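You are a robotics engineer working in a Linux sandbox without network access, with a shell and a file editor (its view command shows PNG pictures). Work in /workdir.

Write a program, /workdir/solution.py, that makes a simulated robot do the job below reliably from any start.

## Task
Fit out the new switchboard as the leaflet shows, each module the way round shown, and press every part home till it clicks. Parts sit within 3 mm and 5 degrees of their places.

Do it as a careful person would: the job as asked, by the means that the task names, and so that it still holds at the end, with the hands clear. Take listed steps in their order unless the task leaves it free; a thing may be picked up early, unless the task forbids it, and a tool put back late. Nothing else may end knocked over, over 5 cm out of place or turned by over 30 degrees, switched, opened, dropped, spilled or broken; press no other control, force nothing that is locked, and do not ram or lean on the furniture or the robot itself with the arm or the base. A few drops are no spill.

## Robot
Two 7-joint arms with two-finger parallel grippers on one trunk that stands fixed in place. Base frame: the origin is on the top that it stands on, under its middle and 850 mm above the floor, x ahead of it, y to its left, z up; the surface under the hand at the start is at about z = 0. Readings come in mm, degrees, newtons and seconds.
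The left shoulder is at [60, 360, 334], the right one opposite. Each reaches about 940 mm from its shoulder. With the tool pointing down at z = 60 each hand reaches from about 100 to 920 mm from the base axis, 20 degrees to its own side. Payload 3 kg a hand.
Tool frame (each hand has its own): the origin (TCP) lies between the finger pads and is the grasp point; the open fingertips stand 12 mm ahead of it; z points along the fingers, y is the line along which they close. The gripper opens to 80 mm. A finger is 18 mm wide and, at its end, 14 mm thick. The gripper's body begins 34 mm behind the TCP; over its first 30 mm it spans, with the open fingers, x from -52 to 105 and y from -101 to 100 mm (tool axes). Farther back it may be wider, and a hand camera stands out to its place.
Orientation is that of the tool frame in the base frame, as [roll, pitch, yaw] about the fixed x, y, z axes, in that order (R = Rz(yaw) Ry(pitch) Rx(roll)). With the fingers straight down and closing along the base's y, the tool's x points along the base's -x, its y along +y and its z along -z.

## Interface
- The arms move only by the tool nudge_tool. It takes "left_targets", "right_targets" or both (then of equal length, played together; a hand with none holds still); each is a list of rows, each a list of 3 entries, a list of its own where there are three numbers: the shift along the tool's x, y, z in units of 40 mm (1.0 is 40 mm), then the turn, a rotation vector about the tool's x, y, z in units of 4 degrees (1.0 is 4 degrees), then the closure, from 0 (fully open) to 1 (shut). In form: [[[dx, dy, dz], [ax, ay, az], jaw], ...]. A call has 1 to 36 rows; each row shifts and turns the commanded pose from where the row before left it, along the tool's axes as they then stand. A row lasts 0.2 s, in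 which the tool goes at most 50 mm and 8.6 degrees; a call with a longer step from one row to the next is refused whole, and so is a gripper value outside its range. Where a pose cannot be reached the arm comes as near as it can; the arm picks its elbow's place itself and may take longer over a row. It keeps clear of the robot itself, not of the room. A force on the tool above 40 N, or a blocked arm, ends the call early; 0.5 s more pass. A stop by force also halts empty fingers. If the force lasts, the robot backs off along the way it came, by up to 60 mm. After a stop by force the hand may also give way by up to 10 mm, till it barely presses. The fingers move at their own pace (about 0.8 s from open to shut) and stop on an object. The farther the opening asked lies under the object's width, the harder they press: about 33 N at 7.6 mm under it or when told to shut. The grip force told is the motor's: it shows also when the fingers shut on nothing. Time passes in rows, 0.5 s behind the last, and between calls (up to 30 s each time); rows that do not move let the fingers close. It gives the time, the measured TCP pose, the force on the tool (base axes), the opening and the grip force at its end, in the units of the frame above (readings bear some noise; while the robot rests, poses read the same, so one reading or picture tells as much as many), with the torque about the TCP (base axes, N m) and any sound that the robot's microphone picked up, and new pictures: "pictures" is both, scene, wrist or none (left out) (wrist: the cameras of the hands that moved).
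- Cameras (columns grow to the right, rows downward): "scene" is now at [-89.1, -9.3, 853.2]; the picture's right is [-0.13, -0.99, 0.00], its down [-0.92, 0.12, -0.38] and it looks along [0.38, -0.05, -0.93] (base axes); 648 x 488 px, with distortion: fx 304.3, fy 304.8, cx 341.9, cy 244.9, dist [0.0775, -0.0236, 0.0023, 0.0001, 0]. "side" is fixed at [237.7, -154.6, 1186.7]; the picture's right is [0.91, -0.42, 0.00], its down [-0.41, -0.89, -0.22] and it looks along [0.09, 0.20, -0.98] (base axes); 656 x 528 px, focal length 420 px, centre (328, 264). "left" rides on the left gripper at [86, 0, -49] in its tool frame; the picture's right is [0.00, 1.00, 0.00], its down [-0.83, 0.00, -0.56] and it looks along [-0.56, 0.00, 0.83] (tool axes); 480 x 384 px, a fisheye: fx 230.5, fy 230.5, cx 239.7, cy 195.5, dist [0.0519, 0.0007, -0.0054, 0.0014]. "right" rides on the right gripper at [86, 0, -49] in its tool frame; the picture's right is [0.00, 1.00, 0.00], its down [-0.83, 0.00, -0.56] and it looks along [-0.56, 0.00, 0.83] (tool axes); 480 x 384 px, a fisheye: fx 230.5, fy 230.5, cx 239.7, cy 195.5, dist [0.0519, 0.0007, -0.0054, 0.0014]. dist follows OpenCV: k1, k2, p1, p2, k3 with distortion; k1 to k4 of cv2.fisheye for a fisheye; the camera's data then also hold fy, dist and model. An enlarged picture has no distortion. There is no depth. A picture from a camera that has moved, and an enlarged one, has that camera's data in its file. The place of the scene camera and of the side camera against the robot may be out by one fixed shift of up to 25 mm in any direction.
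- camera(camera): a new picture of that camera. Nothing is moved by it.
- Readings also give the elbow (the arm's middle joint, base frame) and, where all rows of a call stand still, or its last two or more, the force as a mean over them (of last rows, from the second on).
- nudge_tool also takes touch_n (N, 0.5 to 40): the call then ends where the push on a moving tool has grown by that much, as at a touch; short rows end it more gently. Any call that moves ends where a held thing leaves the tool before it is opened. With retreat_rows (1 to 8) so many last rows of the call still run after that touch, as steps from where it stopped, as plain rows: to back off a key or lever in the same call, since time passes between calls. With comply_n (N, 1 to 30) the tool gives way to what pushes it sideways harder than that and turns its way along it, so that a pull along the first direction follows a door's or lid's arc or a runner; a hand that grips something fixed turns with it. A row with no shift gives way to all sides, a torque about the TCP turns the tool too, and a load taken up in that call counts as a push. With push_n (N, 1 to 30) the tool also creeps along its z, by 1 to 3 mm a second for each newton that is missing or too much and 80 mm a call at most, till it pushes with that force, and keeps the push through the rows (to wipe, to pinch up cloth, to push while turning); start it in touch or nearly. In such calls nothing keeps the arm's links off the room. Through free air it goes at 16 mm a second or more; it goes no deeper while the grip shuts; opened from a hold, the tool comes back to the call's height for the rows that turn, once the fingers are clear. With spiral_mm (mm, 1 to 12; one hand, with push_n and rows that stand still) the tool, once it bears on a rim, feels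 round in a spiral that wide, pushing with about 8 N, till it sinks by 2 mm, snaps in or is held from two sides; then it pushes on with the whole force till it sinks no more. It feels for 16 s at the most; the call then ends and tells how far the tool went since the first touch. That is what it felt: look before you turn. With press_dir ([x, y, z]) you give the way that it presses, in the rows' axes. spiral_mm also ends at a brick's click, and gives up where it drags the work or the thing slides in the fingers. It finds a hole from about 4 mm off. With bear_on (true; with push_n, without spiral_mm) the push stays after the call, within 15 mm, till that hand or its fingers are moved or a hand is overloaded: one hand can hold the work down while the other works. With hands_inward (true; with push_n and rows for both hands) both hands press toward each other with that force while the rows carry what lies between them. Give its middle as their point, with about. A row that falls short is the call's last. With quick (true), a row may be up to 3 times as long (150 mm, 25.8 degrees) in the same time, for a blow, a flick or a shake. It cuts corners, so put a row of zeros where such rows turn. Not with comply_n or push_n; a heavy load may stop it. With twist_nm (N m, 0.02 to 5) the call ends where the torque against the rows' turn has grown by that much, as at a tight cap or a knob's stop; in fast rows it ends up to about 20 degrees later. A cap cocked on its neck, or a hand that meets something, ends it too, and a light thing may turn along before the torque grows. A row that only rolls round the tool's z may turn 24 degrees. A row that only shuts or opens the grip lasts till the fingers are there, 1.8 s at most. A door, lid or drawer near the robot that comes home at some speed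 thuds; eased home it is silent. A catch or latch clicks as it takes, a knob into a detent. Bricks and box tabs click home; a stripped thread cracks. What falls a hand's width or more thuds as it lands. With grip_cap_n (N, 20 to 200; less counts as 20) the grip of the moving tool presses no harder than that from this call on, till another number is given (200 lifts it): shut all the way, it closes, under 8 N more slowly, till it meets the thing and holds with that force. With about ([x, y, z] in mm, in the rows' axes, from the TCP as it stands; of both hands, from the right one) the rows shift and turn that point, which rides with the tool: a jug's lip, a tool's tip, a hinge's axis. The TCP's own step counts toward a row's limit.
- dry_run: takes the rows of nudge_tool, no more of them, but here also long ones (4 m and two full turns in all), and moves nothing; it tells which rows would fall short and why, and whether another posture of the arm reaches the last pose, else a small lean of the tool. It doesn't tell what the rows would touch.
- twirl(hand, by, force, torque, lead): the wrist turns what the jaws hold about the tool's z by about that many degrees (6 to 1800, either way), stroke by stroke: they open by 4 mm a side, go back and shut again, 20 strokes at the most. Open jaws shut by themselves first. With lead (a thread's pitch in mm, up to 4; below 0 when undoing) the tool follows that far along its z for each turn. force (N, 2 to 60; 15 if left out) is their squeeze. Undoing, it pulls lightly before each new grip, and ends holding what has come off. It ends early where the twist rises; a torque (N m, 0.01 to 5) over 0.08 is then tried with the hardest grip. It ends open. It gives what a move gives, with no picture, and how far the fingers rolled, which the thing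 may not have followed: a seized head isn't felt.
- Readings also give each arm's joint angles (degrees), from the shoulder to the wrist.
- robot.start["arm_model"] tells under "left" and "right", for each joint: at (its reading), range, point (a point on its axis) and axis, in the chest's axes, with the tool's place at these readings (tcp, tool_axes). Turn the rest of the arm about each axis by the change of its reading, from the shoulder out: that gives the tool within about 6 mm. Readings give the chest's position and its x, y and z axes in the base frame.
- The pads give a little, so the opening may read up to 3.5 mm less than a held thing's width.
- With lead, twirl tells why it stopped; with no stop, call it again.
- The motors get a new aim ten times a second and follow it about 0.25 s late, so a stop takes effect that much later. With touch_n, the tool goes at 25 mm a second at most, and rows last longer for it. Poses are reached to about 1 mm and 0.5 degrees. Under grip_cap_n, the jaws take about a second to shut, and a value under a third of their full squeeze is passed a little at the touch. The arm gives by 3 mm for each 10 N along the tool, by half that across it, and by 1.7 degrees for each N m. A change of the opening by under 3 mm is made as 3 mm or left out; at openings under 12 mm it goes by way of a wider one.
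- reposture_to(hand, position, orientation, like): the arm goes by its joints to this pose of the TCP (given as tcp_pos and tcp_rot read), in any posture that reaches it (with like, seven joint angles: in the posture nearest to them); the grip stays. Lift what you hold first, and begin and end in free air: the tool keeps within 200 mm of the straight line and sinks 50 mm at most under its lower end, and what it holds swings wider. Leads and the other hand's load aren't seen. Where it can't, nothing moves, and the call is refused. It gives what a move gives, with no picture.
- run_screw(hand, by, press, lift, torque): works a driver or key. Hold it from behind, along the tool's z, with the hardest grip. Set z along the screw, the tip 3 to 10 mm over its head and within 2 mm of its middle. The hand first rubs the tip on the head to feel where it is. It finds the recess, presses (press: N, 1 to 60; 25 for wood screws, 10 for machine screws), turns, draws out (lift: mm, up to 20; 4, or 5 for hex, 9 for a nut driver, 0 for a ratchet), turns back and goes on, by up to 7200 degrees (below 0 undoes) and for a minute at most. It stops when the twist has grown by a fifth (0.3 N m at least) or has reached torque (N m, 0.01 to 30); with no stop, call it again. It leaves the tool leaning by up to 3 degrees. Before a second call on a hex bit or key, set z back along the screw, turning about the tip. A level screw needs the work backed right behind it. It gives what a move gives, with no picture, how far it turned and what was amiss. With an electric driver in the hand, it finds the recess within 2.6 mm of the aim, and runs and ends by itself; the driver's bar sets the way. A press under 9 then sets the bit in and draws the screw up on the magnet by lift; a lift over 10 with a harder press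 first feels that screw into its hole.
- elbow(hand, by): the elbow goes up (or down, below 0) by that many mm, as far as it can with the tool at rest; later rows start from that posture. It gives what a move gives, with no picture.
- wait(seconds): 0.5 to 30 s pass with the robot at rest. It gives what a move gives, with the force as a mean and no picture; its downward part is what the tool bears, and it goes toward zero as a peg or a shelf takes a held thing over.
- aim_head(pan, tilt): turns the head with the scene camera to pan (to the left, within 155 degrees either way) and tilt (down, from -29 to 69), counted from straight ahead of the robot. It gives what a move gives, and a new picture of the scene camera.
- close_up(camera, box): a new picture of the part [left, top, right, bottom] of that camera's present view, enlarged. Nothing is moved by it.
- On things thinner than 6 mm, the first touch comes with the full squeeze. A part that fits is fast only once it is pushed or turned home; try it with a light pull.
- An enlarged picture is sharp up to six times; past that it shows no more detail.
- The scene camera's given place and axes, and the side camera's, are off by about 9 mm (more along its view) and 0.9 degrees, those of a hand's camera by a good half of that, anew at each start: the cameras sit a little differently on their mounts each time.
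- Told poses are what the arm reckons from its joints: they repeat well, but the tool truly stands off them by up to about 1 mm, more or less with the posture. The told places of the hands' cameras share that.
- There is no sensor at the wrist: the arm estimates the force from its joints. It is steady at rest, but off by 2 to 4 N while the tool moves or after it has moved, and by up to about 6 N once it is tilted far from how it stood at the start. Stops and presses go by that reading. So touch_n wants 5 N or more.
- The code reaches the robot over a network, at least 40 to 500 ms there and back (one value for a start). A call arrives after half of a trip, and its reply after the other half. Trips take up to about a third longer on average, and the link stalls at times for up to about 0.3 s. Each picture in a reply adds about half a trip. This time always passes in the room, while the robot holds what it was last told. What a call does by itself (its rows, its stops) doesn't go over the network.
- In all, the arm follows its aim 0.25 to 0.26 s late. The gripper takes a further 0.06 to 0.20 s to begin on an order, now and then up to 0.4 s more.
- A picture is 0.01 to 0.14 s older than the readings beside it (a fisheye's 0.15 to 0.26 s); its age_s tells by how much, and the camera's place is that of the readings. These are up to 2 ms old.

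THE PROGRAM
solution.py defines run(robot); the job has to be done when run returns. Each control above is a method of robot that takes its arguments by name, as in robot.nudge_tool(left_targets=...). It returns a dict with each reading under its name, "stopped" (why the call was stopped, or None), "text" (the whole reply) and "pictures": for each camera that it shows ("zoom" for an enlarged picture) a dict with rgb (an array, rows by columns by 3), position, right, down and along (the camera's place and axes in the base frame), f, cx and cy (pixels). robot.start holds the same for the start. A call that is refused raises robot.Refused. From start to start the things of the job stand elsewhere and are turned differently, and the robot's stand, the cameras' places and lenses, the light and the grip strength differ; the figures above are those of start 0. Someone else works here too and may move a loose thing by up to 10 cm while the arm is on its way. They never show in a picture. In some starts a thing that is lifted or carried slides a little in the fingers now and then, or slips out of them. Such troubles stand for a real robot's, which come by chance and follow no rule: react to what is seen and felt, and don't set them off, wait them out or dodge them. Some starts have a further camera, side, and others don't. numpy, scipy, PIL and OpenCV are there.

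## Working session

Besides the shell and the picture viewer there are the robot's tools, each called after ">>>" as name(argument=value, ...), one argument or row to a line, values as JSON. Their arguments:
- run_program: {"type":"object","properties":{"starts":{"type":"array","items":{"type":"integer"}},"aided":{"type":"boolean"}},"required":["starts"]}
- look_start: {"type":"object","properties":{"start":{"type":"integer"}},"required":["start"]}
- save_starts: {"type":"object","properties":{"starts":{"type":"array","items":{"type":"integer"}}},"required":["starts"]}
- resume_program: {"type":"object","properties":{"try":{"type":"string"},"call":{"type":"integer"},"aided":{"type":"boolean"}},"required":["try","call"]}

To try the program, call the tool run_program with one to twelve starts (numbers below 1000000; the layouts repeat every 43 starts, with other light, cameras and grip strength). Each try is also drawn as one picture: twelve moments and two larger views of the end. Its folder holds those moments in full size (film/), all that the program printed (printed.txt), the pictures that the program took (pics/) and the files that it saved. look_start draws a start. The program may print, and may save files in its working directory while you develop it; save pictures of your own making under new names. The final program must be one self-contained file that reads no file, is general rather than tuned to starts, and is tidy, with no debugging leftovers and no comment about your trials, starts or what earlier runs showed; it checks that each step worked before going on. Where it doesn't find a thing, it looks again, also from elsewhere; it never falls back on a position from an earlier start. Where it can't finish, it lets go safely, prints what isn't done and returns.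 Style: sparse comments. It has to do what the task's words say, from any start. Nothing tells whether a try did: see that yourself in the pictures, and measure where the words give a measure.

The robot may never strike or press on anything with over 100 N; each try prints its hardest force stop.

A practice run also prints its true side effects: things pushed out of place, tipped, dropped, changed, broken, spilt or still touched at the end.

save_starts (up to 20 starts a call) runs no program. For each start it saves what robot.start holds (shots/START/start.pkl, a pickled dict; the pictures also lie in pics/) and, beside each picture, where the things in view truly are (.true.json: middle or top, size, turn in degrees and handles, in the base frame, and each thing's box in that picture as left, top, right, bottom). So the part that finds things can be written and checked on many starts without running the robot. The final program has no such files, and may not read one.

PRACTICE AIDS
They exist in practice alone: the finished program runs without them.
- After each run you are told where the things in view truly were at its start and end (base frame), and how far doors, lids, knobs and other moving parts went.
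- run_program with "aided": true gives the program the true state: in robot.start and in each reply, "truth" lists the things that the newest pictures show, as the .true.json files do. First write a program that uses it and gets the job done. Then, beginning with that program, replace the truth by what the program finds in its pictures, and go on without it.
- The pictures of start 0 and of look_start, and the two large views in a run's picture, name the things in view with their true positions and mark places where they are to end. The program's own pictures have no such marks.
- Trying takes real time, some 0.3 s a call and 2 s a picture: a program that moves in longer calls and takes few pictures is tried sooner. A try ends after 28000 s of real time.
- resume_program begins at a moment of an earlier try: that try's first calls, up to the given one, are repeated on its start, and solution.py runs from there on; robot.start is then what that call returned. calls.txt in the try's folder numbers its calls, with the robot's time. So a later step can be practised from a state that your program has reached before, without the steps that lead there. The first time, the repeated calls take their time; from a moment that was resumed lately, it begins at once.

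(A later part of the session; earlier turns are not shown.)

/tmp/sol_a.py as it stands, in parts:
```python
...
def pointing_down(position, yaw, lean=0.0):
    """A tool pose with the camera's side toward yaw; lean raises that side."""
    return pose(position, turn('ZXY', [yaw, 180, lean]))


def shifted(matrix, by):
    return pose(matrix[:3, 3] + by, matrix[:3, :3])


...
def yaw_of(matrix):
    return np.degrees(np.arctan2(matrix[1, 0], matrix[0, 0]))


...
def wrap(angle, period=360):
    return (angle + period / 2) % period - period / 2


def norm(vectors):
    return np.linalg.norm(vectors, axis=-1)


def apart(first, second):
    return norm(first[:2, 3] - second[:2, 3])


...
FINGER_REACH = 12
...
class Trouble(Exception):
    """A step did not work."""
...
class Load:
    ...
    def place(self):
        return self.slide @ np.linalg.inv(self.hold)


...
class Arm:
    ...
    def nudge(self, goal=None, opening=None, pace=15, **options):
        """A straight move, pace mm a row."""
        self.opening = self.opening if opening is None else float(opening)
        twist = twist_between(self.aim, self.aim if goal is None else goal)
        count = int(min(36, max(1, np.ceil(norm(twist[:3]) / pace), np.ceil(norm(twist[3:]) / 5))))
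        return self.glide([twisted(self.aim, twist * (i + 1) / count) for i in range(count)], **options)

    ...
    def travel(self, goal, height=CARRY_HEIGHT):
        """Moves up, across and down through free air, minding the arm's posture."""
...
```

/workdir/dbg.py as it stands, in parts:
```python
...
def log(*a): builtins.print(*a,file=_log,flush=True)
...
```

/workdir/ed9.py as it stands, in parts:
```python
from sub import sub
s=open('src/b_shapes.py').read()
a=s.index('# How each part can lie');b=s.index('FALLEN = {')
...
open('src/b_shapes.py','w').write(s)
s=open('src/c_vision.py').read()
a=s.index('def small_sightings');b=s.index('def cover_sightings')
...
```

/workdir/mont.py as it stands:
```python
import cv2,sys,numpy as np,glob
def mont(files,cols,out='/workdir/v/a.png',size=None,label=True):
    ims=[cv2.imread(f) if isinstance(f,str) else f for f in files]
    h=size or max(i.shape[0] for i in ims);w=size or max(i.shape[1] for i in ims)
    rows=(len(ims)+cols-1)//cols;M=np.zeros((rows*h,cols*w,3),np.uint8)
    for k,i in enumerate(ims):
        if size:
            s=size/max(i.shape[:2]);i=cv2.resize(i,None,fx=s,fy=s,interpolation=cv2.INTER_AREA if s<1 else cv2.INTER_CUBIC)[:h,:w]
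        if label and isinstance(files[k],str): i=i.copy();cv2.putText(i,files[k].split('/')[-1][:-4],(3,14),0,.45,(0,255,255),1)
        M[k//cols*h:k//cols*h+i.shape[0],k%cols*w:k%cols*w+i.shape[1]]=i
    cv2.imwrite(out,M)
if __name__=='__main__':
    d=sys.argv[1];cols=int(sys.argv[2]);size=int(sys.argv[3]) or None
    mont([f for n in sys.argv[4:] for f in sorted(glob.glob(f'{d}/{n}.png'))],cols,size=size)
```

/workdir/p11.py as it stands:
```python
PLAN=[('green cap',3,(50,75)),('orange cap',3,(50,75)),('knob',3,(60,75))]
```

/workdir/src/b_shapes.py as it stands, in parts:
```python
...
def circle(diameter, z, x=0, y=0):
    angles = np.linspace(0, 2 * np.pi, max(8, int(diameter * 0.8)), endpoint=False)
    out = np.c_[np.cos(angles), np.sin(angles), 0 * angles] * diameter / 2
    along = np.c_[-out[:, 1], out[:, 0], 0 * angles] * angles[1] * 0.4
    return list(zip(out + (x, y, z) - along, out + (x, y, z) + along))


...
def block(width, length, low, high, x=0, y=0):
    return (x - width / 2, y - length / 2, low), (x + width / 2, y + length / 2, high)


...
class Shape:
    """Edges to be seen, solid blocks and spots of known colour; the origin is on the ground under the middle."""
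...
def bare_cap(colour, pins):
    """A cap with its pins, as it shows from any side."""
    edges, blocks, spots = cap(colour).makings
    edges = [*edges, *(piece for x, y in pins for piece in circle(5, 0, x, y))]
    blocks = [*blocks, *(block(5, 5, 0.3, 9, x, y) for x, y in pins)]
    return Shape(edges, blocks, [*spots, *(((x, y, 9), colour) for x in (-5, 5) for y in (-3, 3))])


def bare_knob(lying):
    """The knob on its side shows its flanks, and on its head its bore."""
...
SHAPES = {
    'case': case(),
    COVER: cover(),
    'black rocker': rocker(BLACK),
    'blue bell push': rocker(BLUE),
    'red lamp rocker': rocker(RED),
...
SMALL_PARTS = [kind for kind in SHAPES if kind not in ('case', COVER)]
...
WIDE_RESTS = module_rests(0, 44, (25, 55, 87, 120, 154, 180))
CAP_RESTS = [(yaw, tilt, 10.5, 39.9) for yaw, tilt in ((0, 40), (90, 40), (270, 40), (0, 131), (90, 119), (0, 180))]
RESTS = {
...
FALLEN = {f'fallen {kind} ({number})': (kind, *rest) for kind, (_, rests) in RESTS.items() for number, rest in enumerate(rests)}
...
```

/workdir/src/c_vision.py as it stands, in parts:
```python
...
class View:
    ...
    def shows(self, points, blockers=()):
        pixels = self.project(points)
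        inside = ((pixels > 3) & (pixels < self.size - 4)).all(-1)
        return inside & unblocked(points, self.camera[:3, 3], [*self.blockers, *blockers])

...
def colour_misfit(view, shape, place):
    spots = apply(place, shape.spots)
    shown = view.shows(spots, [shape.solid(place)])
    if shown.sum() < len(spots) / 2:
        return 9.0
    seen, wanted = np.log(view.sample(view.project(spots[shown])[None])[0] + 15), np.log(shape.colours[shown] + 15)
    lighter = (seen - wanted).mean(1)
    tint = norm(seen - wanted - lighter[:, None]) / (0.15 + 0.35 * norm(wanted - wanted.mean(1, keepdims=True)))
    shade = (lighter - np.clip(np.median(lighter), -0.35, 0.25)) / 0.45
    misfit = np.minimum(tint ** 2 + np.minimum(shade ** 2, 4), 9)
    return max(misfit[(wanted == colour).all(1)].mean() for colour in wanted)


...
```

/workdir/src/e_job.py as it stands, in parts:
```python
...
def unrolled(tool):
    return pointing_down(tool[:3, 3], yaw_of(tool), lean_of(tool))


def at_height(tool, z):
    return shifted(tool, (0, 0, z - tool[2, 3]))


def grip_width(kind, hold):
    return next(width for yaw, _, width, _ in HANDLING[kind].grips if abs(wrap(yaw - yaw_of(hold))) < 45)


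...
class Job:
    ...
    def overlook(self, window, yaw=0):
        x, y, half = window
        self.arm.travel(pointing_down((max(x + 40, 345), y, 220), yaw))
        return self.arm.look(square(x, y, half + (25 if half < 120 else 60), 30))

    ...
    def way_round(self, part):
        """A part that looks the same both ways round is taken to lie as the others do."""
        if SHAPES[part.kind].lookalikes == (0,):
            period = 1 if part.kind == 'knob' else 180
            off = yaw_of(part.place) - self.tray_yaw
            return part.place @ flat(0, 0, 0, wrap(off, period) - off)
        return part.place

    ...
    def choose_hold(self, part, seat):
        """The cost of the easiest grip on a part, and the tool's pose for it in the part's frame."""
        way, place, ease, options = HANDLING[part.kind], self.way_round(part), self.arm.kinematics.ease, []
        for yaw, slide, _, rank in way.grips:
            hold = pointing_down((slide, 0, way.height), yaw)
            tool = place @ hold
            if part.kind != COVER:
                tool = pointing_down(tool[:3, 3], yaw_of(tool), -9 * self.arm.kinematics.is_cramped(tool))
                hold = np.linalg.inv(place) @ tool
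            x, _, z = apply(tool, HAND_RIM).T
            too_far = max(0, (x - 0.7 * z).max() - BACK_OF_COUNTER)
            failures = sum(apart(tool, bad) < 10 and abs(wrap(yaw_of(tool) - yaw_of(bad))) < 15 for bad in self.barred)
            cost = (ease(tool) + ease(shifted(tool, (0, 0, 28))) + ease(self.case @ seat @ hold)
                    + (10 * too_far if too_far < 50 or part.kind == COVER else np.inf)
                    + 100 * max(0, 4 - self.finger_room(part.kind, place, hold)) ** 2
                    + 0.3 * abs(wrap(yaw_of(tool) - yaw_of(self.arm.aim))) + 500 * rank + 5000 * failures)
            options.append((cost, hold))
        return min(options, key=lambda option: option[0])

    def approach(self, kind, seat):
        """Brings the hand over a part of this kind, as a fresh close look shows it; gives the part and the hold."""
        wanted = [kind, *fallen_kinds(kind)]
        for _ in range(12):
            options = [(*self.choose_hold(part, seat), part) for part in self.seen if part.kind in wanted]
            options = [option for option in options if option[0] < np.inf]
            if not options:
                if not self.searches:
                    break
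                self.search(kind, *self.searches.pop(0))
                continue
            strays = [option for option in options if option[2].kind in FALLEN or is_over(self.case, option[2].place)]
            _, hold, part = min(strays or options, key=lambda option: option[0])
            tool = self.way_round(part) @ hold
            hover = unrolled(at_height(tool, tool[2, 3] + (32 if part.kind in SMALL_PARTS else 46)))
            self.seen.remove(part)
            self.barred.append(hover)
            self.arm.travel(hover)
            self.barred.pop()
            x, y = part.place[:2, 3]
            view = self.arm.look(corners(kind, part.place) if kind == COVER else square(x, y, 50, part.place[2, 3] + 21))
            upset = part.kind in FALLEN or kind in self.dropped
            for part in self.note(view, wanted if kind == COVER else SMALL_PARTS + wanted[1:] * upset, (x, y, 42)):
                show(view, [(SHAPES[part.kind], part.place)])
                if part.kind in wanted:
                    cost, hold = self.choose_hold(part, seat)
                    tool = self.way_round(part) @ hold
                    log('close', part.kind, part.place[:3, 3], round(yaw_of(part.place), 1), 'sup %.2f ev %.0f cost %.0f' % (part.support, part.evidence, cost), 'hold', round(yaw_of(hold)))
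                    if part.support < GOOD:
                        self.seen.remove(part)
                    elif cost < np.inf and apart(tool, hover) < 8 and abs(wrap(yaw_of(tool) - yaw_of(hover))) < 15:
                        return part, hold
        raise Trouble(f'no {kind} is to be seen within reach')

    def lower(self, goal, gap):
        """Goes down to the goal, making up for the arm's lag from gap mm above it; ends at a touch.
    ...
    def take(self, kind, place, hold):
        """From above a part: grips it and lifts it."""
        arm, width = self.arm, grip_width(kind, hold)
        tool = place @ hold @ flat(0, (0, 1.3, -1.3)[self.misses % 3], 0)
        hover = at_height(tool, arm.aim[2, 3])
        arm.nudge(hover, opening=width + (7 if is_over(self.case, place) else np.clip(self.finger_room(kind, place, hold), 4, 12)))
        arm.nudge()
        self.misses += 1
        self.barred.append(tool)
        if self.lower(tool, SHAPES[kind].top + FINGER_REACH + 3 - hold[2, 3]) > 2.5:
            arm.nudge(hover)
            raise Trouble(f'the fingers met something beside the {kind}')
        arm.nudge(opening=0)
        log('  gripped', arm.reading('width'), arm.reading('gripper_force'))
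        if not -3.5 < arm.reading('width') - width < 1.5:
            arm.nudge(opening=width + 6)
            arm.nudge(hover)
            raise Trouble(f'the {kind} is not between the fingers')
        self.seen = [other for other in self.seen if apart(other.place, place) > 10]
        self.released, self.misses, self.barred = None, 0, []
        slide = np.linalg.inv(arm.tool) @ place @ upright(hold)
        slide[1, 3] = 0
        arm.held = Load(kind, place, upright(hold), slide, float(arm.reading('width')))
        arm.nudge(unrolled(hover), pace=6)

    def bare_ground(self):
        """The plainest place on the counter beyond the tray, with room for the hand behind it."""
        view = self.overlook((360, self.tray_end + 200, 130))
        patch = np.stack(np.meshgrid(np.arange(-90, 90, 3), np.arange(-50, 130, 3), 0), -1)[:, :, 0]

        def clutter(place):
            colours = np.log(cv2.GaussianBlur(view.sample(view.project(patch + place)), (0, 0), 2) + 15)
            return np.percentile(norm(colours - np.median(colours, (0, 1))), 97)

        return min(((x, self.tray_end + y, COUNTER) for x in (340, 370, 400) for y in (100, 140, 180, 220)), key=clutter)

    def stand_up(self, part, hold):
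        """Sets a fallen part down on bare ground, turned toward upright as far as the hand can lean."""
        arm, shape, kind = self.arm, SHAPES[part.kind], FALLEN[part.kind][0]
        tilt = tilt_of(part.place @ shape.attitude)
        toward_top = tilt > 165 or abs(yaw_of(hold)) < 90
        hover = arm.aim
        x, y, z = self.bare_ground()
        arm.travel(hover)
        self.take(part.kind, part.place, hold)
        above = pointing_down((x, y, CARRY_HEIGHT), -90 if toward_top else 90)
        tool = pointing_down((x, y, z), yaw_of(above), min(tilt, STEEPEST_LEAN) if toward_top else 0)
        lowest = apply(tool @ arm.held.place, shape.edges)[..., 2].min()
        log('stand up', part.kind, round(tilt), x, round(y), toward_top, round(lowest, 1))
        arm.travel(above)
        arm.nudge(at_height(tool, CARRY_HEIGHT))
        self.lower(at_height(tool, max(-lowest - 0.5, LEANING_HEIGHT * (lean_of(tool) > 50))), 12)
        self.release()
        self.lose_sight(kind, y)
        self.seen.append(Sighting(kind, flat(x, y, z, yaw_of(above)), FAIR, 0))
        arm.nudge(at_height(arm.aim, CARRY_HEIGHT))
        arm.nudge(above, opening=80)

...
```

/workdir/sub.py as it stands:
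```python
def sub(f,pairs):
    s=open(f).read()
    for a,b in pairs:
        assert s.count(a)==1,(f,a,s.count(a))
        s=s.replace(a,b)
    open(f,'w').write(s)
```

```bash
cd /workdir && ls runs | tail -8; cat lg.py; python3 lg.py 038_start6 | cut -c1-220 | tail -90; cat t46.py; cat dev.py
```

```text
034_start4
035_start0
035_start12
035_start21
035_start8
036_start8
037_start3
038_start6
import sys,re
# compact log: lg.py run [from] [to]
L=open(f'/workdir/runs/{sys.argv[1]}/log.txt').read().split('\n')
def squeeze(l):
    return re.sub(r'(\[v(\d+)\] )(\[v\d+\] )*(\[v(\d+)\] )',r'[v\2-\5] ',l)
for l in L[int(sys.argv[2]) if len(sys.argv)>2 else 0:int(sys.argv[3]) if len(sys.argv)>3 else None]:
    l=squeeze(l)
    if re.search(r'^  (lower|gripped|reached|--|press)|^case|REFUSED|heard: snap|held \[|inspect|calib|find case|^\[v005',l) and 'all' not in sys.argv: continue
    print(l[:170])
===== green cap 0 t 54.4 call 30
[v008] close green cap [381.73 395.69   4.  ] -92.4 sup 0.75 ev 35 cost 130 hold -90
DROPPED 53
===== green cap 1 t 92.1 call 49
[v018] close fallen green cap (3) [290.7  535.95   0.02] 8.8 sup 0.66 ev 20 cost 73 hold 0
[v019]   lower end [-0.13  0.13  4.17] [1.2 1.8 0.7]
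PRINT fetch: the fingers met something beside the fallen green cap (3)
[v020] close fallen green cap (3) [290.55 536.6    1.13] 9.0 sup 0.72 ev 28 cost 1081 hold -180
[v021]   lower end [-0.59  0.33  3.01] [0.8 1.4 0. ]
PRINT fetch: the fingers met something beside the fallen green cap (3)
[v022-096] close fallen green cap (3) [290.43 536.29   0.06] 8.4 sup 0.66 ev 20 cost 5073 hold 0
[v097]   lower end [0.19 0.43 4.25] [ 1.5 -0.3  0.6]
PRINT fetch: the fingers met something beside the fallen green cap (3)
===== orange cap 0 t 1124.5 call 319
[v098] close orange cap [374.97 235.88   4.  ] -92.0 sup 0.74 ev 35 cost 107 hold -90
DROPPED 69
===== orange cap 1 t 1166.0 call 344
[v099-108] close fallen orange cap (3) [371.91 656.27   0.02] -169.0 sup 0.61 ev 18 cost 14 hold 0
[v109]   lower end [-0.48  0.12  0.68] [2.1 0.2 1.2]
stand up fallen orange cap (3) 131 400 566 True -21.2
[v110] close orange cap [411.59 583.89  -0.  ] 38.7 sup 0.70 ev 30 cost 271 hold -90
[v111] close orange cap [411.65 584.26  -0.  ] -143.9 sup 0.74 ev 35 cost 276 hold -90
DROPPED 65
===== orange cap 2 t 1346.8 call 409
[v112-158] close fallen orange cap (3) [367.72 658.86   4.02] -170.8 sup 0.57 ev 14 cost 15 hold 0
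[v159]   lower end [0.05 0.15 0.56] [0.8 0.6 0.5]
stand up fallen orange cap (3) 131 400 566 True -20.7
[v160] close orange cap [404.7 576.7   0. ] 81.4 sup 0.71 ev 34 cost 24 hold -90
[v161] close orange cap [405.4  577.25   0.  ] -99.9 sup 0.72 ev 33 cost 22 hold -90
DROPPED 75
===== orange cap 3 t 1821.3 call 544
[v162-171] close fallen orange cap (5) [352.98 654.     0.32] -161.2 sup 0.69 ev 24 cost 17 hold 0
[v172]   lower end [0.03 0.03 0.28] [-0.1  2.3 -0.9]
stand up fallen orange cap (5) 179 400 646 True -20.5
[v173-256] PRINT fetch: no orange cap is to be seen within reach
[v257-284] PRINT fetch: no orange cap is to be seen within reach
PRINT fetch: no orange cap is to be seen within reach
===== knob 0 t 2580.1 call 787
[v285] close knob [378.56 315.08   4.  ] 60.0 sup 0.70 ev 9 cost 107 hold -90
DROPPED 67
===== knob 1 t 2622.9 call 812
[v286-295] close knob [354.93 642.97  -0.  ] 135.0 sup 0.75 ev 10 cost 16 hold -90
DROPPED 72
===== knob 2 t 2702.0 call 852
[v296-305] close knob [437.97 640.84   0.  ] -7.5 sup 0.68 ev 8 cost 200 hold -90
PRINT fetch: the fingers met something beside the knob
[v306] close knob [438.43 640.32   0.  ] -0.0 sup 0.67 ev 8 cost 5204 hold -90
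PRINT fetch: the fingers met something beside the knob
[v307] close knob [437.61 642.12   0.  ] -7.5 sup 0.72 ev 9 cost 10196 hold -90
PRINT fetch: the fingers met something beside the knob

from dev import *
far=flat(-500,0,0);ims=[]
for n,w in [(173,(411,607,42)),(181,(400,596,55)),(295,(411,607,42)),(305,(411,607,42)),(120,(400,666,55)),(118,(315,666,55)),(16,(315,566,55)),(18,(290,536,42))]:
    v=vload('038_start6',n);c='green' if n<50 else 'orange'
    r=sorted([s for f in FALLEN if FALLEN[f][0]==c+' cap' for s in small_sightings(v,f,w,far,[0])],key=lambda s:-s.evidence)
    r=[s for s in r if s.support>0][:3]
    print(n,[(s.kind[-3:],s.place[:2,3].round().tolist(),round(yaw_of(s.place)),round(tilt_of(s.place@SHAPES[s.kind].attitude)),'%.2f %.0f m%.1f'%(s.support,s.evidence,colour_misfit(v,SHAPES[s.kind],s.place))) for s in r])
    im=draw(v,[(SHAPES[s.kind],s.place) for s in r[:1]]);p=v.project(np.array([*(r[0].place[:2,3] if r else w[:2]),15.])).astype(int)
    im=cv2.copyMakeBorder(im,200,200,200,200,0)[p[1]+100:p[1]+300,p[0]+100:p[0]+300];ims.append(cv2.resize(im,(360,360),interpolation=cv2.INTER_CUBIC))
cv2.imwrite('v/a.png',np.vstack([np.hstack(ims[:4]),np.hstack(ims[4:])]))
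import pickle,glob,sys,time
for f in ('a_head','b_shapes','c_vision'): exec(open(f'/workdir/src/{f}.py').read())
from mont import mont
np.set_printoptions(precision=2,suppress=True,linewidth=200)
def load(f): return pickle.load(open(f+'.pkl','rb'))
def hand_blocks(w):
    return np.array([block(20,15.5,-10,13,y=s*(w/2+7.4)) for s in (1,-1)]+[block(24,33,-40,-8,y=s*(w/2+16)) for s in (1,-1)]+[block(87,202,-100,-33,x=-8.5)],float)
def view_of(p,k):
    return View(p,told_of(p),np.array(k,float),[(pose(p['tcp'],p['R']),hand_blocks(p.get('width',80)))])
def draw(v,items,scale=1,rgb=None,thin=1):
    im=np.clip(v.image,0,255).astype(np.uint8)[:,:,::-1].copy() if rgb is None else rgb[:,:,::-1].copy()
    im=cv2.resize(im,None,fx=scale,fy=scale,interpolation=cv2.INTER_CUBIC)
    for shape,T in items:
        c=Contour(v,shape,T,1)
        if not c.count: continue
        w=c.nearest(c.moves(T),.35)[1]
        for e,wi in zip(v.project(apply(T,shape.edges[c.shown])),w):
            m=e.mean(0);e=(m+(e-m)*.6+.5)*scale-.5
            cv2.line(im,tuple((e[0]*16).astype(int)),tuple((e[1]*16).astype(int)),(0,255,0) if wi>.4 else (255,0,255),1,cv2.LINE_AA,4)
    return im

NAME={'switchboard case':'case','white outlet module':'white outlet','grey outlet module':'grey outlet','black fan knob':'knob','green safety cap':'green cap','orange safety cap':'orange cap'}
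def things(dd): return [(NAME.get(t['name'],t['name']),flat(*t['centre'][:2],t['foot_top_z'][0],t['yaw'])) for t in pickle.load(open(dd+'/truth.pk','rb')) if NAME.get(t['name'],t['name']) in SHAPES]
def vload(run,n,mount=None):
    p=pickle.load(open('/workdir/runs/%s/v%03d.pkl'%(run,n),'rb'));return View(p,told_of(p),p['mount'] if mount is None else mount,p['blockers'])
def told_of(p):
    return p['told'] if 'told' in p else pose(p['position'],Rotation.from_matrix(np.c_[p['right'],p['down'],p['along']]).as_matrix())
```

```bash
cd /workdir && python3 lg.py 038_start6 0 9999 all | cut -c1-200 | tail -22; cat m2.py; python3 m2.py 4 400 ann 038_start6:295,305,306,307,118,120,121,173
```

```text
PRINT fetch: no orange cap is to be seen within reach
===== knob 0 t 2580.1 call 787
[v285] close knob [378.56 315.08   4.  ] 60.0 sup 0.70 ev 9 cost 107 hold -90
  lower end [-0.06 -0.18 -0.7 ] [0.4 1.3 2. ]
  gripped 25.0 33.8
DROPPED 67
===== knob 1 t 2622.9 call 812
[v286-295] close knob [354.93 642.97  -0.  ] 135.0 sup 0.75 ev 10 cost 16 hold -90
  lower end [0.57 0.53 0.  ] [0.8 1.6 0.2]
  gripped 24.2 34.2
DROPPED 72
===== knob 2 t 2702.0 call 852
[v296-305] close knob [437.97 640.84   0.  ] -7.5 sup 0.68 ev 8 cost 200 hold -90
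  lower end [1.63 0.66 5.8 ] [2.  1.4 5.1]
PRINT fetch: the fingers met something beside the knob
[v306] close knob [438.43 640.32   0.  ] -0.0 sup 0.67 ev 8 cost 5204 hold -90
  lower end [2.1  0.38 5.4 ] [0.3 0.9 2.9]
PRINT fetch: the fingers met something beside the knob
[v307] close knob [437.61 642.12   0.  ] -7.5 sup 0.72 ev 9 cost 10196 hold -90
  lower end [ 0.64 -0.32  3.1 ] [1.4 1.1 1.7]
PRINT fetch: the fingers met something beside the knob

import sys,pickle,cv2,numpy as np
# m2.py cols size raw|ann run:n run:n ...
cols,size,mode=int(sys.argv[1]),int(sys.argv[2]),sys.argv[3];ims=[]
for a in sys.argv[4:]:
    r,ns=a.split(':')
    for n in ns.split(','):
        f='/workdir/runs/%s/v%03d'%(r,int(n))
        im=cv2.imread(f+'.jpg') if mode=='ann' else np.asarray(pickle.load(open(f+'.pkl','rb'))['rgb'])[:,:,::-1]
        im=cv2.resize(im,(size,size),interpolation=cv2.INTER_AREA if size<im.shape[0] else cv2.INTER_CUBIC);cv2.putText(im,r[4:]+':'+n,(3,14),0,.45,(0,255,255),1);ims.append(im)
while len(ims)%cols: ims.append(ims[0]*0)
cv2.imwrite('/workdir/v/a.png',np.vstack([np.hstack(ims[i:i+cols]) for i in range(0,len(ims),cols)]))
```

View /workdir/v/a.png

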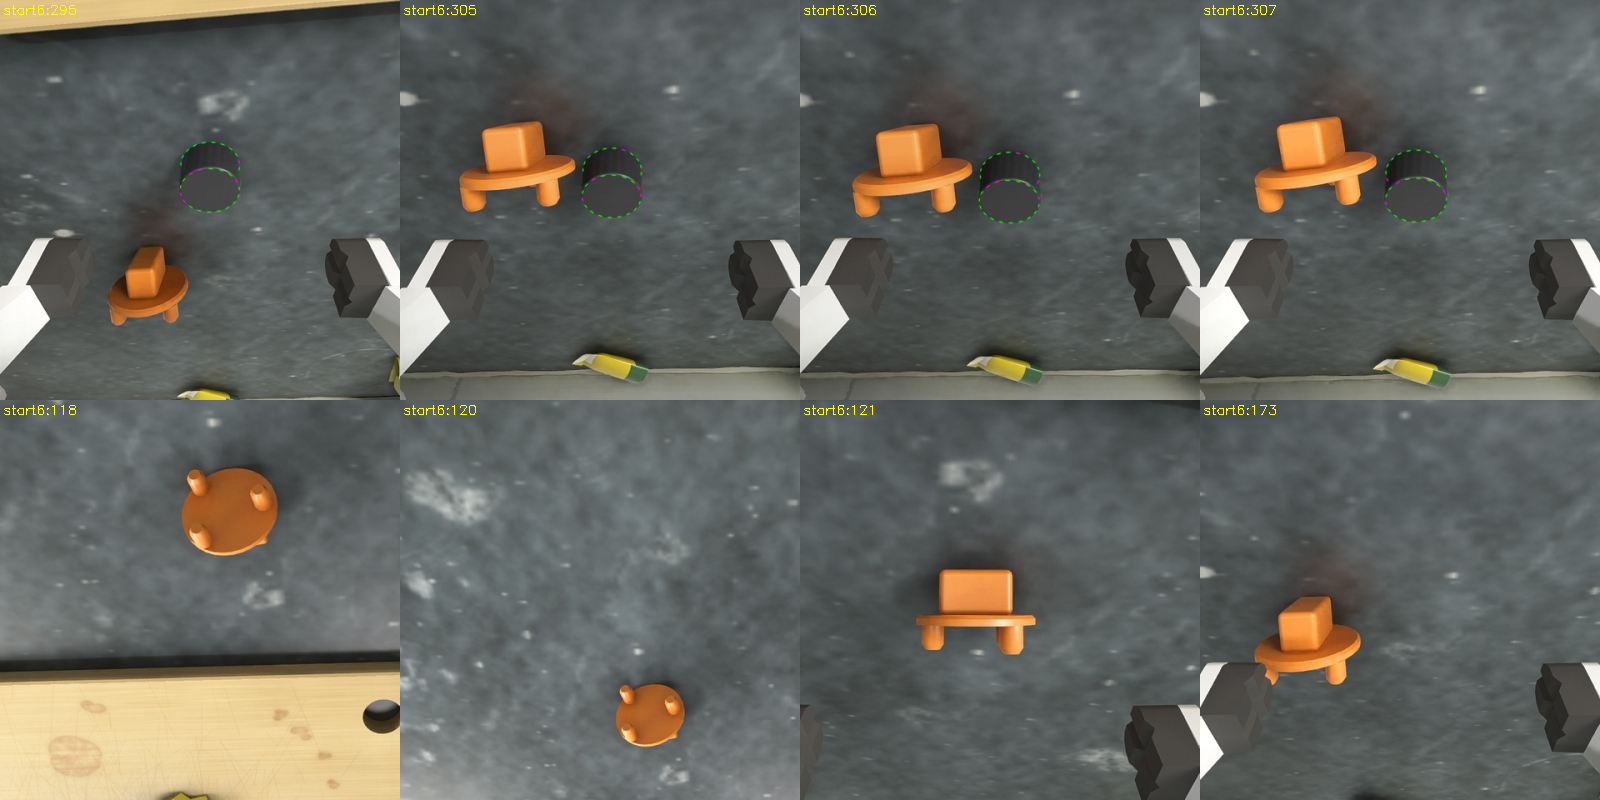

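```bash
cd /workdir && cat > ed10.py <<'EOF'
from sub import sub
sub('src/b_shapes.py',[
("""    edges = [*edges, *(piece for x, y in pins for piece in circle(5, 0, x, y))]
    blocks = [*blocks, *(block(5, 5, 0.3, 9, x, y) for x, y in pins)]
    return Shape(edges, blocks, [*spots, *(((x, y, 9), colour) for x in (-5, 5) for y in (-3, 3))])
""","""    edges = [*edges, *(piece for x, y in pins for piece in circle(5, 0, x, y))]
    blocks = [*blocks, *(block(5, 5, 0.3, 9, x, y) for x, y in pins)]
    faces = [*((x, y, 9) for x in (-5, 5) for y in (-3, 3)), *((x, y, 22) for x in (-6.75, 6.75) for y in (-5, 5)),
             *((x, y, 22) for x in (-2, 2) for y in (-11.3, 11.3))]
    return Shape(edges, blocks, [*spots, *((place, colour) for place in faces)])
"""),
("""CAP_RESTS = [(yaw, tilt, 10.5, 39.9) for yaw, tilt in ((0, 40), (90, 40), (270, 40), (0, 131), (90, 119), (0, 180))]""",
"""CAP_RESTS = [(yaw, tilt, 10.5, 39.9) for yaw, tilt in ((0, 40), (90, 40), (270, 40), (0, 131), (180, 131),
                                                       (90, 119), (270, 119), (0, 180))]"""),
])
sub('src/c_vision.py',[
("""    if shown.sum() < len(spots) / 2:
""","""    if view.shows(spots).mean() < 0.5 or shown.sum() < 2:
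"""),
])
EOF
python3 ed10.py && sed -i 's/for n,w in .*/for n,w in [(173,(411,607,42)),(181,(400,596,55)),(295,(411,607,42)),(305,(411,607,42)),(120,(400,666,55)),(121,(368,659,42)),(16,(315,566,55)),(18,(290,536,42))]:/' t46.py && python3 t46.py; cat t44.py
```

```text
173 [('(5)', [417.0, 611.0], -173, 124, '0.37 -2 m0.1'), ('(7)', [412.0, 609.0], 160, 163, '0.31 -7 m0.1'), ('(5)', [414.0, 609.0], -160, 113, '0.30 -9 m0.0')]
181 [('(6)', [418.0, 609.0], -177, 117, '0.66 26 m0.8'), ('(5)', [417.0, 609.0], -178, 116, '0.50 10 m0.8'), ('(5)', [417.0, 605.0], 176, 116, '0.44 5 m0.9')]
295 [('(7)', [419.0, 606.0], 77, 170, '0.32 -7 m0.7'), ('(6)', [413.0, 611.0], 45, 126, '0.26 -12 m0.3'), ('(7)', [417.0, 605.0], 123, 161, '0.22 -15 m0.1')]
305 [('(6)', [417.0, 608.0], -178, 115, '0.58 19 m0.1'), ('(5)', [417.0, 608.0], -178, 115, '0.57 17 m0.1'), ('(6)', [417.0, 612.0], -170, 115, '0.47 7 m0.1')]
120 [('(3)', [369.0, 659.0], -170, 129, '0.72 28 m0.0'), ('(6)', [371.0, 661.0], -165, 128, '0.53 13 m0.5'), ('(4)', [369.0, 660.0], -169, 129, '0.55 13 m0.0')]
121 [('(5)', [368.0, 665.0], -169, 130, '0.59 18 m0.1'), ('(6)', [369.0, 664.0], -170, 131, '0.55 14 m0.1'), ('(4)', [371.0, 660.0], -168, 132, '0.55 13 m0.6')]
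16 [('(4)', [315.0, 548.0], -178, 130, '0.06 -14 m2.2')]
18 [('(4)', [291.0, 536.0], 9, 131, '0.68 23 m0.3'), ('(5)', [293.0, 530.0], 11, 130, '0.62 22 m0.0'), ('(3)', [291.0, 536.0], 9, 131, '0.66 20 m0.4')]
from dev import *
exec(open('src/e_job.py').read().split('@dataclass')[0])
def test(items,cols=4,size=360,least=.43):
  ims=[]
  for run,n,w,kind,case,nfit in items:
    v=vload(run,n);t=time.time()
    if w is None:
        c=v.camera;p=c[:3,3]+c[:3,2]*(20-c[2,3])/c[2,2];w=(p[0],p[1],55)
    board=assembly(STEPS[:nfit])
    r=recognise(v,SMALL_PARTS+[f for f in FALLEN if FALLEN[f][0]==kind],w,case,[4,0]+[36]*int(apart(case,flat(*w))<135+w[2]))
    print(run,n,np.round(w),'%.1fs'%(time.time()-t))
    r=[s for s in r if s.support>least]
    for s in r:
        tilt=np.degrees(np.arccos(np.clip((s.place@SHAPES[s.kind].attitude)[2,2],-1,1)))
        print('   ',s.kind,s.place[:3,3],round(yaw_of(s.place)),'tilt %.0f'%tilt,'%.2f %.0f'%(s.support,s.evidence),'THROUGH' if is_over(case,s.place) and shows_through(v,board,case,s) else '')
    ims.append(cv2.resize(draw(v,[(SHAPES[s.kind],s.place) for s in r]),(size,size),interpolation=cv2.INTER_AREA))
  while len(ims)%cols: ims.append(ims[0]*0)
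  cv2.imwrite('v/a.png',np.vstack([np.hstack(ims[i:i+cols]) for i in range(0,len(ims),cols)]))
if __name__=='__main__':
  c8=flat(221,-140,0,10);far=flat(-500,0,0);B='blue bell push'
  test([('036_start8',46,(460,78,55),B,c8,2),('036_start8',63,(460,178,55),B,c8,2),('036_start8',45,(460,-22,55),B,c8,2),('036_start8',92,(250,-169,42),B,c8,2),
  ('036_start8',94,(181,-115,42),B,c8,2),('036_start8',316,(181,-115,42),B,c8,2),('036_start8',18,(360,215,42),B,c8,0),('034_start3',31,(390,730,60),B,far,0),
  ('034_start3',30,(364,610,42),'fan regulator',far,0),('034_start3',31,(334,888,42),'orange cap',far,0),('033_start1',27,(290,224,42),'white outlet',far,0),('027_start20',15,(183,100,42),B,flat(232,-27,0,43),2)])
```

View /workdir/v/a.png

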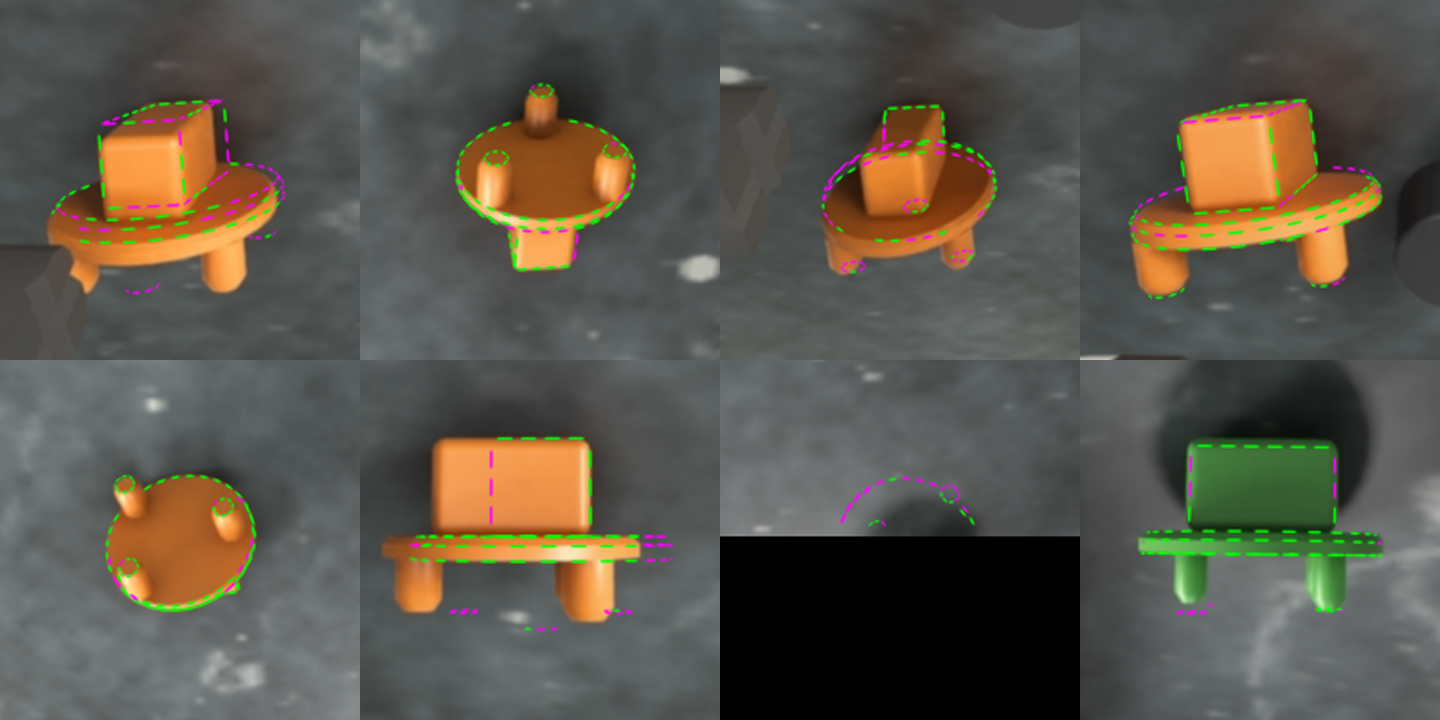

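```bash
cd /workdir && cat > ed11.py <<'EOF'
from sub import sub
sub('src/e_job.py',[
("""def grip_width(kind, hold):""","""def lookout(x, y, yaw=0):
    return pointing_down((max(x, 345), y, 220), yaw)


def is_near(tool, other, gap):
    return norm((tool - other)[:3, 3] * [1, 1, 0.15]) < gap and abs(wrap(yaw_of(tool) - yaw_of(other))) < 15


def grip_width(kind, hold):"""),
("""        self.arm.travel(pointing_down((max(x + 40, 345), y, 220), yaw))
""","""        self.arm.travel(lookout(x + 40, y, yaw))
"""),
("""            failures = sum(apart(tool, bad) < 10 and abs(wrap(yaw_of(tool) - yaw_of(bad))) < 15 for bad in self.barred)
""","""            failures = sum(is_near(tool, bad, 12) for bad in self.barred)
"""),
("""    def approach(self, kind, seat):
        \"\"\"Brings the hand over a part of this kind, as a fresh close look shows it; gives the part and the hold.\"\"\"
""","""    def hover(self, part, hold):
        tool = self.way_round(part) @ hold
        return unrolled(shifted(tool, (0, 0, 32 if part.kind in SMALL_PARTS else 46)))

    def vantage(self, part, hold):
        \"\"\"Where the hand has its last look at a part; how a fallen one lies shows best from high above.\"\"\"
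        return lookout(*part.place[:2, 3] - (60, 0)) if part.kind in FALLEN else self.hover(part, hold)

    def reach(self, goal):
        \"\"\"Travels to a pose, which stays barred if that fails.\"\"\"
        self.barred.append(goal)
        self.arm.travel(goal)
        self.barred.pop()

    def approach(self, kind, seat):
        \"\"\"Brings the hand over a part of this kind, as a fresh close look shows it; gives the part and the hold.\"\"\"
"""),
("""            tool = self.way_round(part) @ hold
            hover = unrolled(at_height(tool, tool[2, 3] + (32 if part.kind in SMALL_PARTS else 46)))
            self.seen.remove(part)
            self.barred.append(hover)
            self.arm.travel(hover)
            self.barred.pop()
""","""            self.seen.remove(part)
            self.reach(self.vantage(part, hold))
"""),
("""                    tool = self.way_round(part) @ hold
                    log('close'""","""                    log('close'"""),
("""                    elif cost < np.inf and apart(tool, hover) < 8 and abs(wrap(yaw_of(tool) - yaw_of(hover))) < 15:
""","""                    elif cost < np.inf and is_near(self.vantage(part, hold), self.arm.aim, 8):
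"""),
("""        if self.lower(tool, SHAPES[kind].top + FINGER_REACH + 3 - hold[2, 3]) > 2.5:
            arm.nudge(hover)
            raise Trouble(f'the fingers met something beside the {kind}')
""","""        short = self.lower(tool, SHAPES[kind].top + FINGER_REACH + 3 - hold[2, 3])
        if short > (5.5 if kind in FALLEN else 2.5):
            arm.nudge(hover)
            raise Trouble(f'the fingers met something beside the {kind}')
        if short > 2.5:
            arm.nudge(shifted(tool, (0, 0, short + 1)))
"""),
("""for x in (340, 370, 400) for y""","""for x in (345, 375) for y"""),
("""        hover = arm.aim
        x, y, z = self.bare_ground()
        arm.travel(hover)
""","""        x, y, z = self.bare_ground()
        self.reach(self.hover(part, hold))
"""),
])
EOF
python3 ed11.py && python3 t44.py 2>&1 | cut -c1-150 | tail -40; echo "PLAN=[('blank module',3,(45,75)),('white outlet',3,(45,75)),('fan regulator',2,(55,75)),('green cap',2,(55,75))]" > p11.py; ./build.sh src/e_job.py dbg.py p11.py e11.py
```

```text
036_start8 46 [460  78  55] 8.9s
    fallen blue bell push (1) [431.   124.96   1.76] 15 tilt 47 0.65 19 
    fallen blue bell push (5) [474.56  83.07   0.69] -99 tilt 25 0.61 9 
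036_start8 63 [460 178  55] 11.9s
    fallen blue bell push (1) [429.79 126.47   6.04] 14 tilt 48 0.60 15 
    fallen blue bell push (0) [475.31 172.12   5.34] 168 tilt 21 0.57 8 
036_start8 45 [460 -22  55] 12.4s
036_start8 92 [ 250 -169   42] 5.3s
    fallen blue bell push (2) [ 251.03 -168.8    36.84] 8 tilt 86 0.51 9 THROUGH
    fallen blue bell push (6) [ 267.95 -154.78   36.41] 9 tilt 54 0.59 7 THROUGH
036_start8 94 [ 181 -115   42] 5.8s
    fallen blue bell push (3) [ 167.28 -102.2    35.59] 100 tilt 117 0.51 7 THROUGH
036_start8 316 [ 181 -115   42] 6.2s
    fallen blue bell push (9) [ 169.82 -107.74   37.25] -170 tilt 177 0.52 9 THROUGH
036_start8 18 [360 215  42] 8.9s
    fallen blue bell push (7) [360.45 214.32   3.88] -94 tilt 84 0.91 25 
    blank module [323.92 234.24   4.  ] 0 tilt 0 0.51 8 
034_start3 31 [390 730  60] 7.6s
    green cap [414.12 776.86   0.  ] 90 tilt 0 0.61 27 
    fallen blue bell push (2) [442.43 709.78   4.68] 83 tilt 87 0.66 21 
    fallen blue bell push (2) [338.01 753.79   4.36] 80 tilt 86 0.64 20 
034_start3 30 [364 610  42] 3.2s
    fallen fan regulator (4) [360.98 608.39   1.69] -149 tilt 151 0.60 21 
034_start3 31 [334 888  42] 4.8s
    fallen orange cap (4) [334.34 886.14   0.34] 98 tilt 130 0.63 19 
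033_start1 27 [290 224  42] 8.6s
    fallen white outlet (2) [291.11 223.71   4.42] -21 tilt 86 0.75 37 
027_start20 15 [183 100  42] 5.0s
    fallen blue bell push (2) [183.43 100.31   4.59] 58 tilt 88 0.55 12 
```

>>> run_program(
  starts=[6,9,14],
)

```text
start 6: the program ran to its end; ended at 2122 s after 813 calls; force stops 0; side effects: none; picture: runs/039_start6/film.png
truly, at the start (base frame, mm): switchboard case middle [230.0, -60.0, 18.0], turned 133.0 degrees; black rocker middle [239.0, 341.0, 23.0], turned -92.0 degrees; black rocker middle [243.0, 421.0, 23.0], turned -92.0 degrees; blue bell push middle [234.0, 221.0, 23.0], turned -92.0 degrees; blank module middle [238.0, 301.0, 21.0], turned -92.0 degrees; fan regulator middle [313.0, 318.0, 25.0], turned -92.0 degrees; white outlet module middle [309.0, 238.0, 21.0], turned -92.0 degrees; black rocker middle [236.0, 261.0, 23.0], turned -92.0 degrees; red lamp rocker middle [241.0, 381.0, 23.0], turned -92.0 degrees; grey outlet module middle [316.0, 398.0, 21.0], turned -92.0 degrees; black fan knob middle [379.0, 315.0, 12.0], turned -92.0 degrees; green safety cap middle [382.0, 395.0, 17.0], turned -92.0 degrees; cover plate middle [306.0, -393.0, 20.0], turned -87.0 degrees; orange safety cap middle [375.0, 235.0, 17.0], turned -92.0 degrees; ceiling light switch middle [638.0, 374.0, 265.0], turned to 7.0 degrees (shut -7.0, open 7.0); sink light switch middle [638.0, 350.0, 268.0], turned to -7.0 degrees (shut -7.0, open 7.0)
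truly, at the end (base frame, mm): 
truly, parts that move: ceiling light switch turns from -7 (shut) to 7 (open) degrees: 7 at the start, 7 to 7 on the way, 7 at the end; sink light switch turns from -7 (shut) to 7 (open) degrees: -7 at the start, -7 to -7 on the way, -7 at the end; right socket switch turns from -7 (shut) to 7 (open) degrees: -7 at the start, -7 to -7 on the way, -7 at the end; kettle lid turns from 0 (shut) to 80 (open) degrees: -0 at the start, -0 to -0 on the way, -0 at the end
fetch: the fallen blank module (0) is not between the fingers
fetch: the fallen blank module (0) is not between the fingers
fetch: the fallen blank module (0) is not between the fingers
fetch: the white outlet does not stay upright
fetch: the white outlet does not stay upright
fetch: the white outlet does not stay upright
EXC IndexError('list index out of range')

start 9: the program ran to its end; ended at 4832 s after 1384 calls; force stops 0; side effects: none; picture: runs/039_start9/film.png
truly, at the start (base frame, mm): switchboard case middle [291.0, -50.0, 18.0], turned 111.0 degrees; black rocker middle [242.0, 337.0, 23.0], turned -94.0 degrees; black rocker middle [247.0, 416.0, 23.0], turned -94.0 degrees; blue bell push middle [233.0, 217.0, 23.0], turned -94.0 degrees; blank module middle [239.0, 297.0, 21.0], turned -94.0 degrees; fan regulator middle [314.0, 311.0, 25.0], turned -94.0 degrees; white outlet module middle [308.0, 231.0, 21.0], turned -94.0 degrees; black rocker middle [236.0, 257.0, 23.0], turned -94.0 degrees; red lamp rocker middle [244.0, 376.0, 23.0], turned -94.0 degrees; grey outlet module middle [311.0, 387.0, 21.0], turned -112.0 degrees; black fan knob middle [380.0, 306.0, 12.0], turned -94.0 degrees; green safety cap middle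 [386.0, 386.0, 17.0], turned -94.0 degrees; cover plate middle [291.0, -358.0, 20.0], turned -90.0 degrees; orange safety cap middle [374.0, 226.0, 17.0], turned -94.0 degrees; ceiling light switch middle [638.0, 374.0, 265.0], turned to 7.0 degrees (shut -7.0, open 7.0); sink light switch middle [638.0, 350.0, 268.0], turned to -7.0 degrees (shut -7.0, open 7.0)
truly, at the end (base frame, mm): 
truly, parts that move: ceiling light switch turns from -7 (shut) to 7 (open) degrees: 7 at the start, 7 to 7 on the way, 7 at the end; sink light switch turns from -7 (shut) to 7 (open) degrees: -7 at the start, -7 to -7 on the way, -7 at the end; right socket switch turns from -7 (shut) to 7 (open) degrees: -7 at the start, -7 to -7 on the way, -7 at the end; left socket switch turns from -7 (shut) to 7 (open) degrees: -7 at the start, -7 to -7 on the way, -7 at the end; kettle lid turns from 0 (shut) to 80 (open) degrees: -0 at the start, -0 to -0 on the way, -0 at the end
fetch: the fallen blank module (0) is not between the fingers
fetch: the fallen blank module (0) is not between the fingers
fetch: the fallen blank module (0) is not between the fingers
fetch: the fan regulator does not stay upright
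fetch: no green cap is to be seen within reach
fetch: no green cap is to be seen within reach
fetch: no green cap is to be seen within reach

start 14: the program ran to its end; ended at 2306 s after 847 calls; force stops 0; side effects: none; picture: runs/039_start14/film.png
truly, at the start (base frame, mm): switchboard case middle [270.0, -81.0, 18.0], turned 90.0 degrees; black rocker middle [235.0, 329.0, 23.0], turned -91.0 degrees; black rocker middle [236.0, 409.0, 23.0], turned -91.0 degrees; blue bell push middle [233.0, 209.0, 23.0], turned -91.0 degrees; blank module middle [234.0, 289.0, 21.0], turned -91.0 degrees; fan regulator middle [308.0, 307.0, 25.0], turned -91.0 degrees; white outlet module middle [307.0, 227.0, 21.0], turned -91.0 degrees; black rocker middle [233.0, 249.0, 23.0], turned -91.0 degrees; red lamp rocker middle [235.0, 369.0, 23.0], turned -91.0 degrees; grey outlet module middle [310.0, 387.0, 21.0], turned -91.0 degrees; black fan knob middle [374.0, 306.0, 12.0], turned -91.0 degrees; green safety cap middle [376.0, 386.0, 17.0], turned -91.0 degrees; cover plate middle [275.0, -387.0, 20.0], turned -93.0 degrees; orange safety cap middle [373.0, 226.0, 17.0], turned -91.0 degrees; sink light switch middle [638.0, 350.0, 268.0], turned to -7.0 degrees (shut -7.0, open 7.0); ceiling light switch middle [638.0, 374.0, 265.0], turned to 7.0 degrees (shut -7.0, open 7.0)
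truly, at the end (base frame, mm): switchboard case middle [270.0, -81.0, 18.0], turned 90.0 degrees; black rocker middle [235.0, 330.0, 23.0], turned -91.0 degrees; black rocker middle [236.0, 409.0, 23.0], turned -91.0 degrees; blue bell push middle [233.0, 209.0, 23.0], turned -91.0 degrees; blank module middle [233.0, 290.0, 21.0], turned 89.0 degrees; fan regulator middle [308.0, 308.0, 25.0], turned -91.0 degrees; white outlet module middle [307.0, 228.0, 21.0], turned -91.0 degrees; black rocker middle [233.0, 249.0, 23.0], turned -91.0 degrees; red lamp rocker middle [235.0, 369.0, 23.0], turned -91.0 degrees; grey outlet module middle [310.0, 387.0, 21.0], turned -91.0 degrees; black fan knob middle [374.0, 306.0, 12.0], turned -91.0 degrees; green safety cap middle [375.0, 387.0, 17.0], turned 92.0 degrees; cover plate middle [275.0, -387.0, 20.0], turned -93.0 degrees; orange safety cap middle [373.0, 226.0, 17.0], turned -91.0 degrees; brown tray middle [300.0, 307.0, 6.0], turned -91.0 degrees; milk powder jar middle [552.0, 434.0, 47.0], turned -95.0 degrees
truly, parts that move: sink light switch turns from -7 (shut) to 7 (open) degrees: -7 at the start, -7 to -7 on the way, -7 at the end; ceiling light switch turns from -7 (shut) to 7 (open) degrees: 7 at the start, 7 to 7 on the way, 7 at the end; right socket switch turns from -7 (shut) to 7 (open) degrees: -7 at the start, -7 to -7 on the way, -7 at the end; kettle lid turns from 0 (shut) to 80 (open) degrees: -0 at the start, -0 to -0 on the way, -0 at the end
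fetch: the fallen fan regulator (2) is not between the fingers
```

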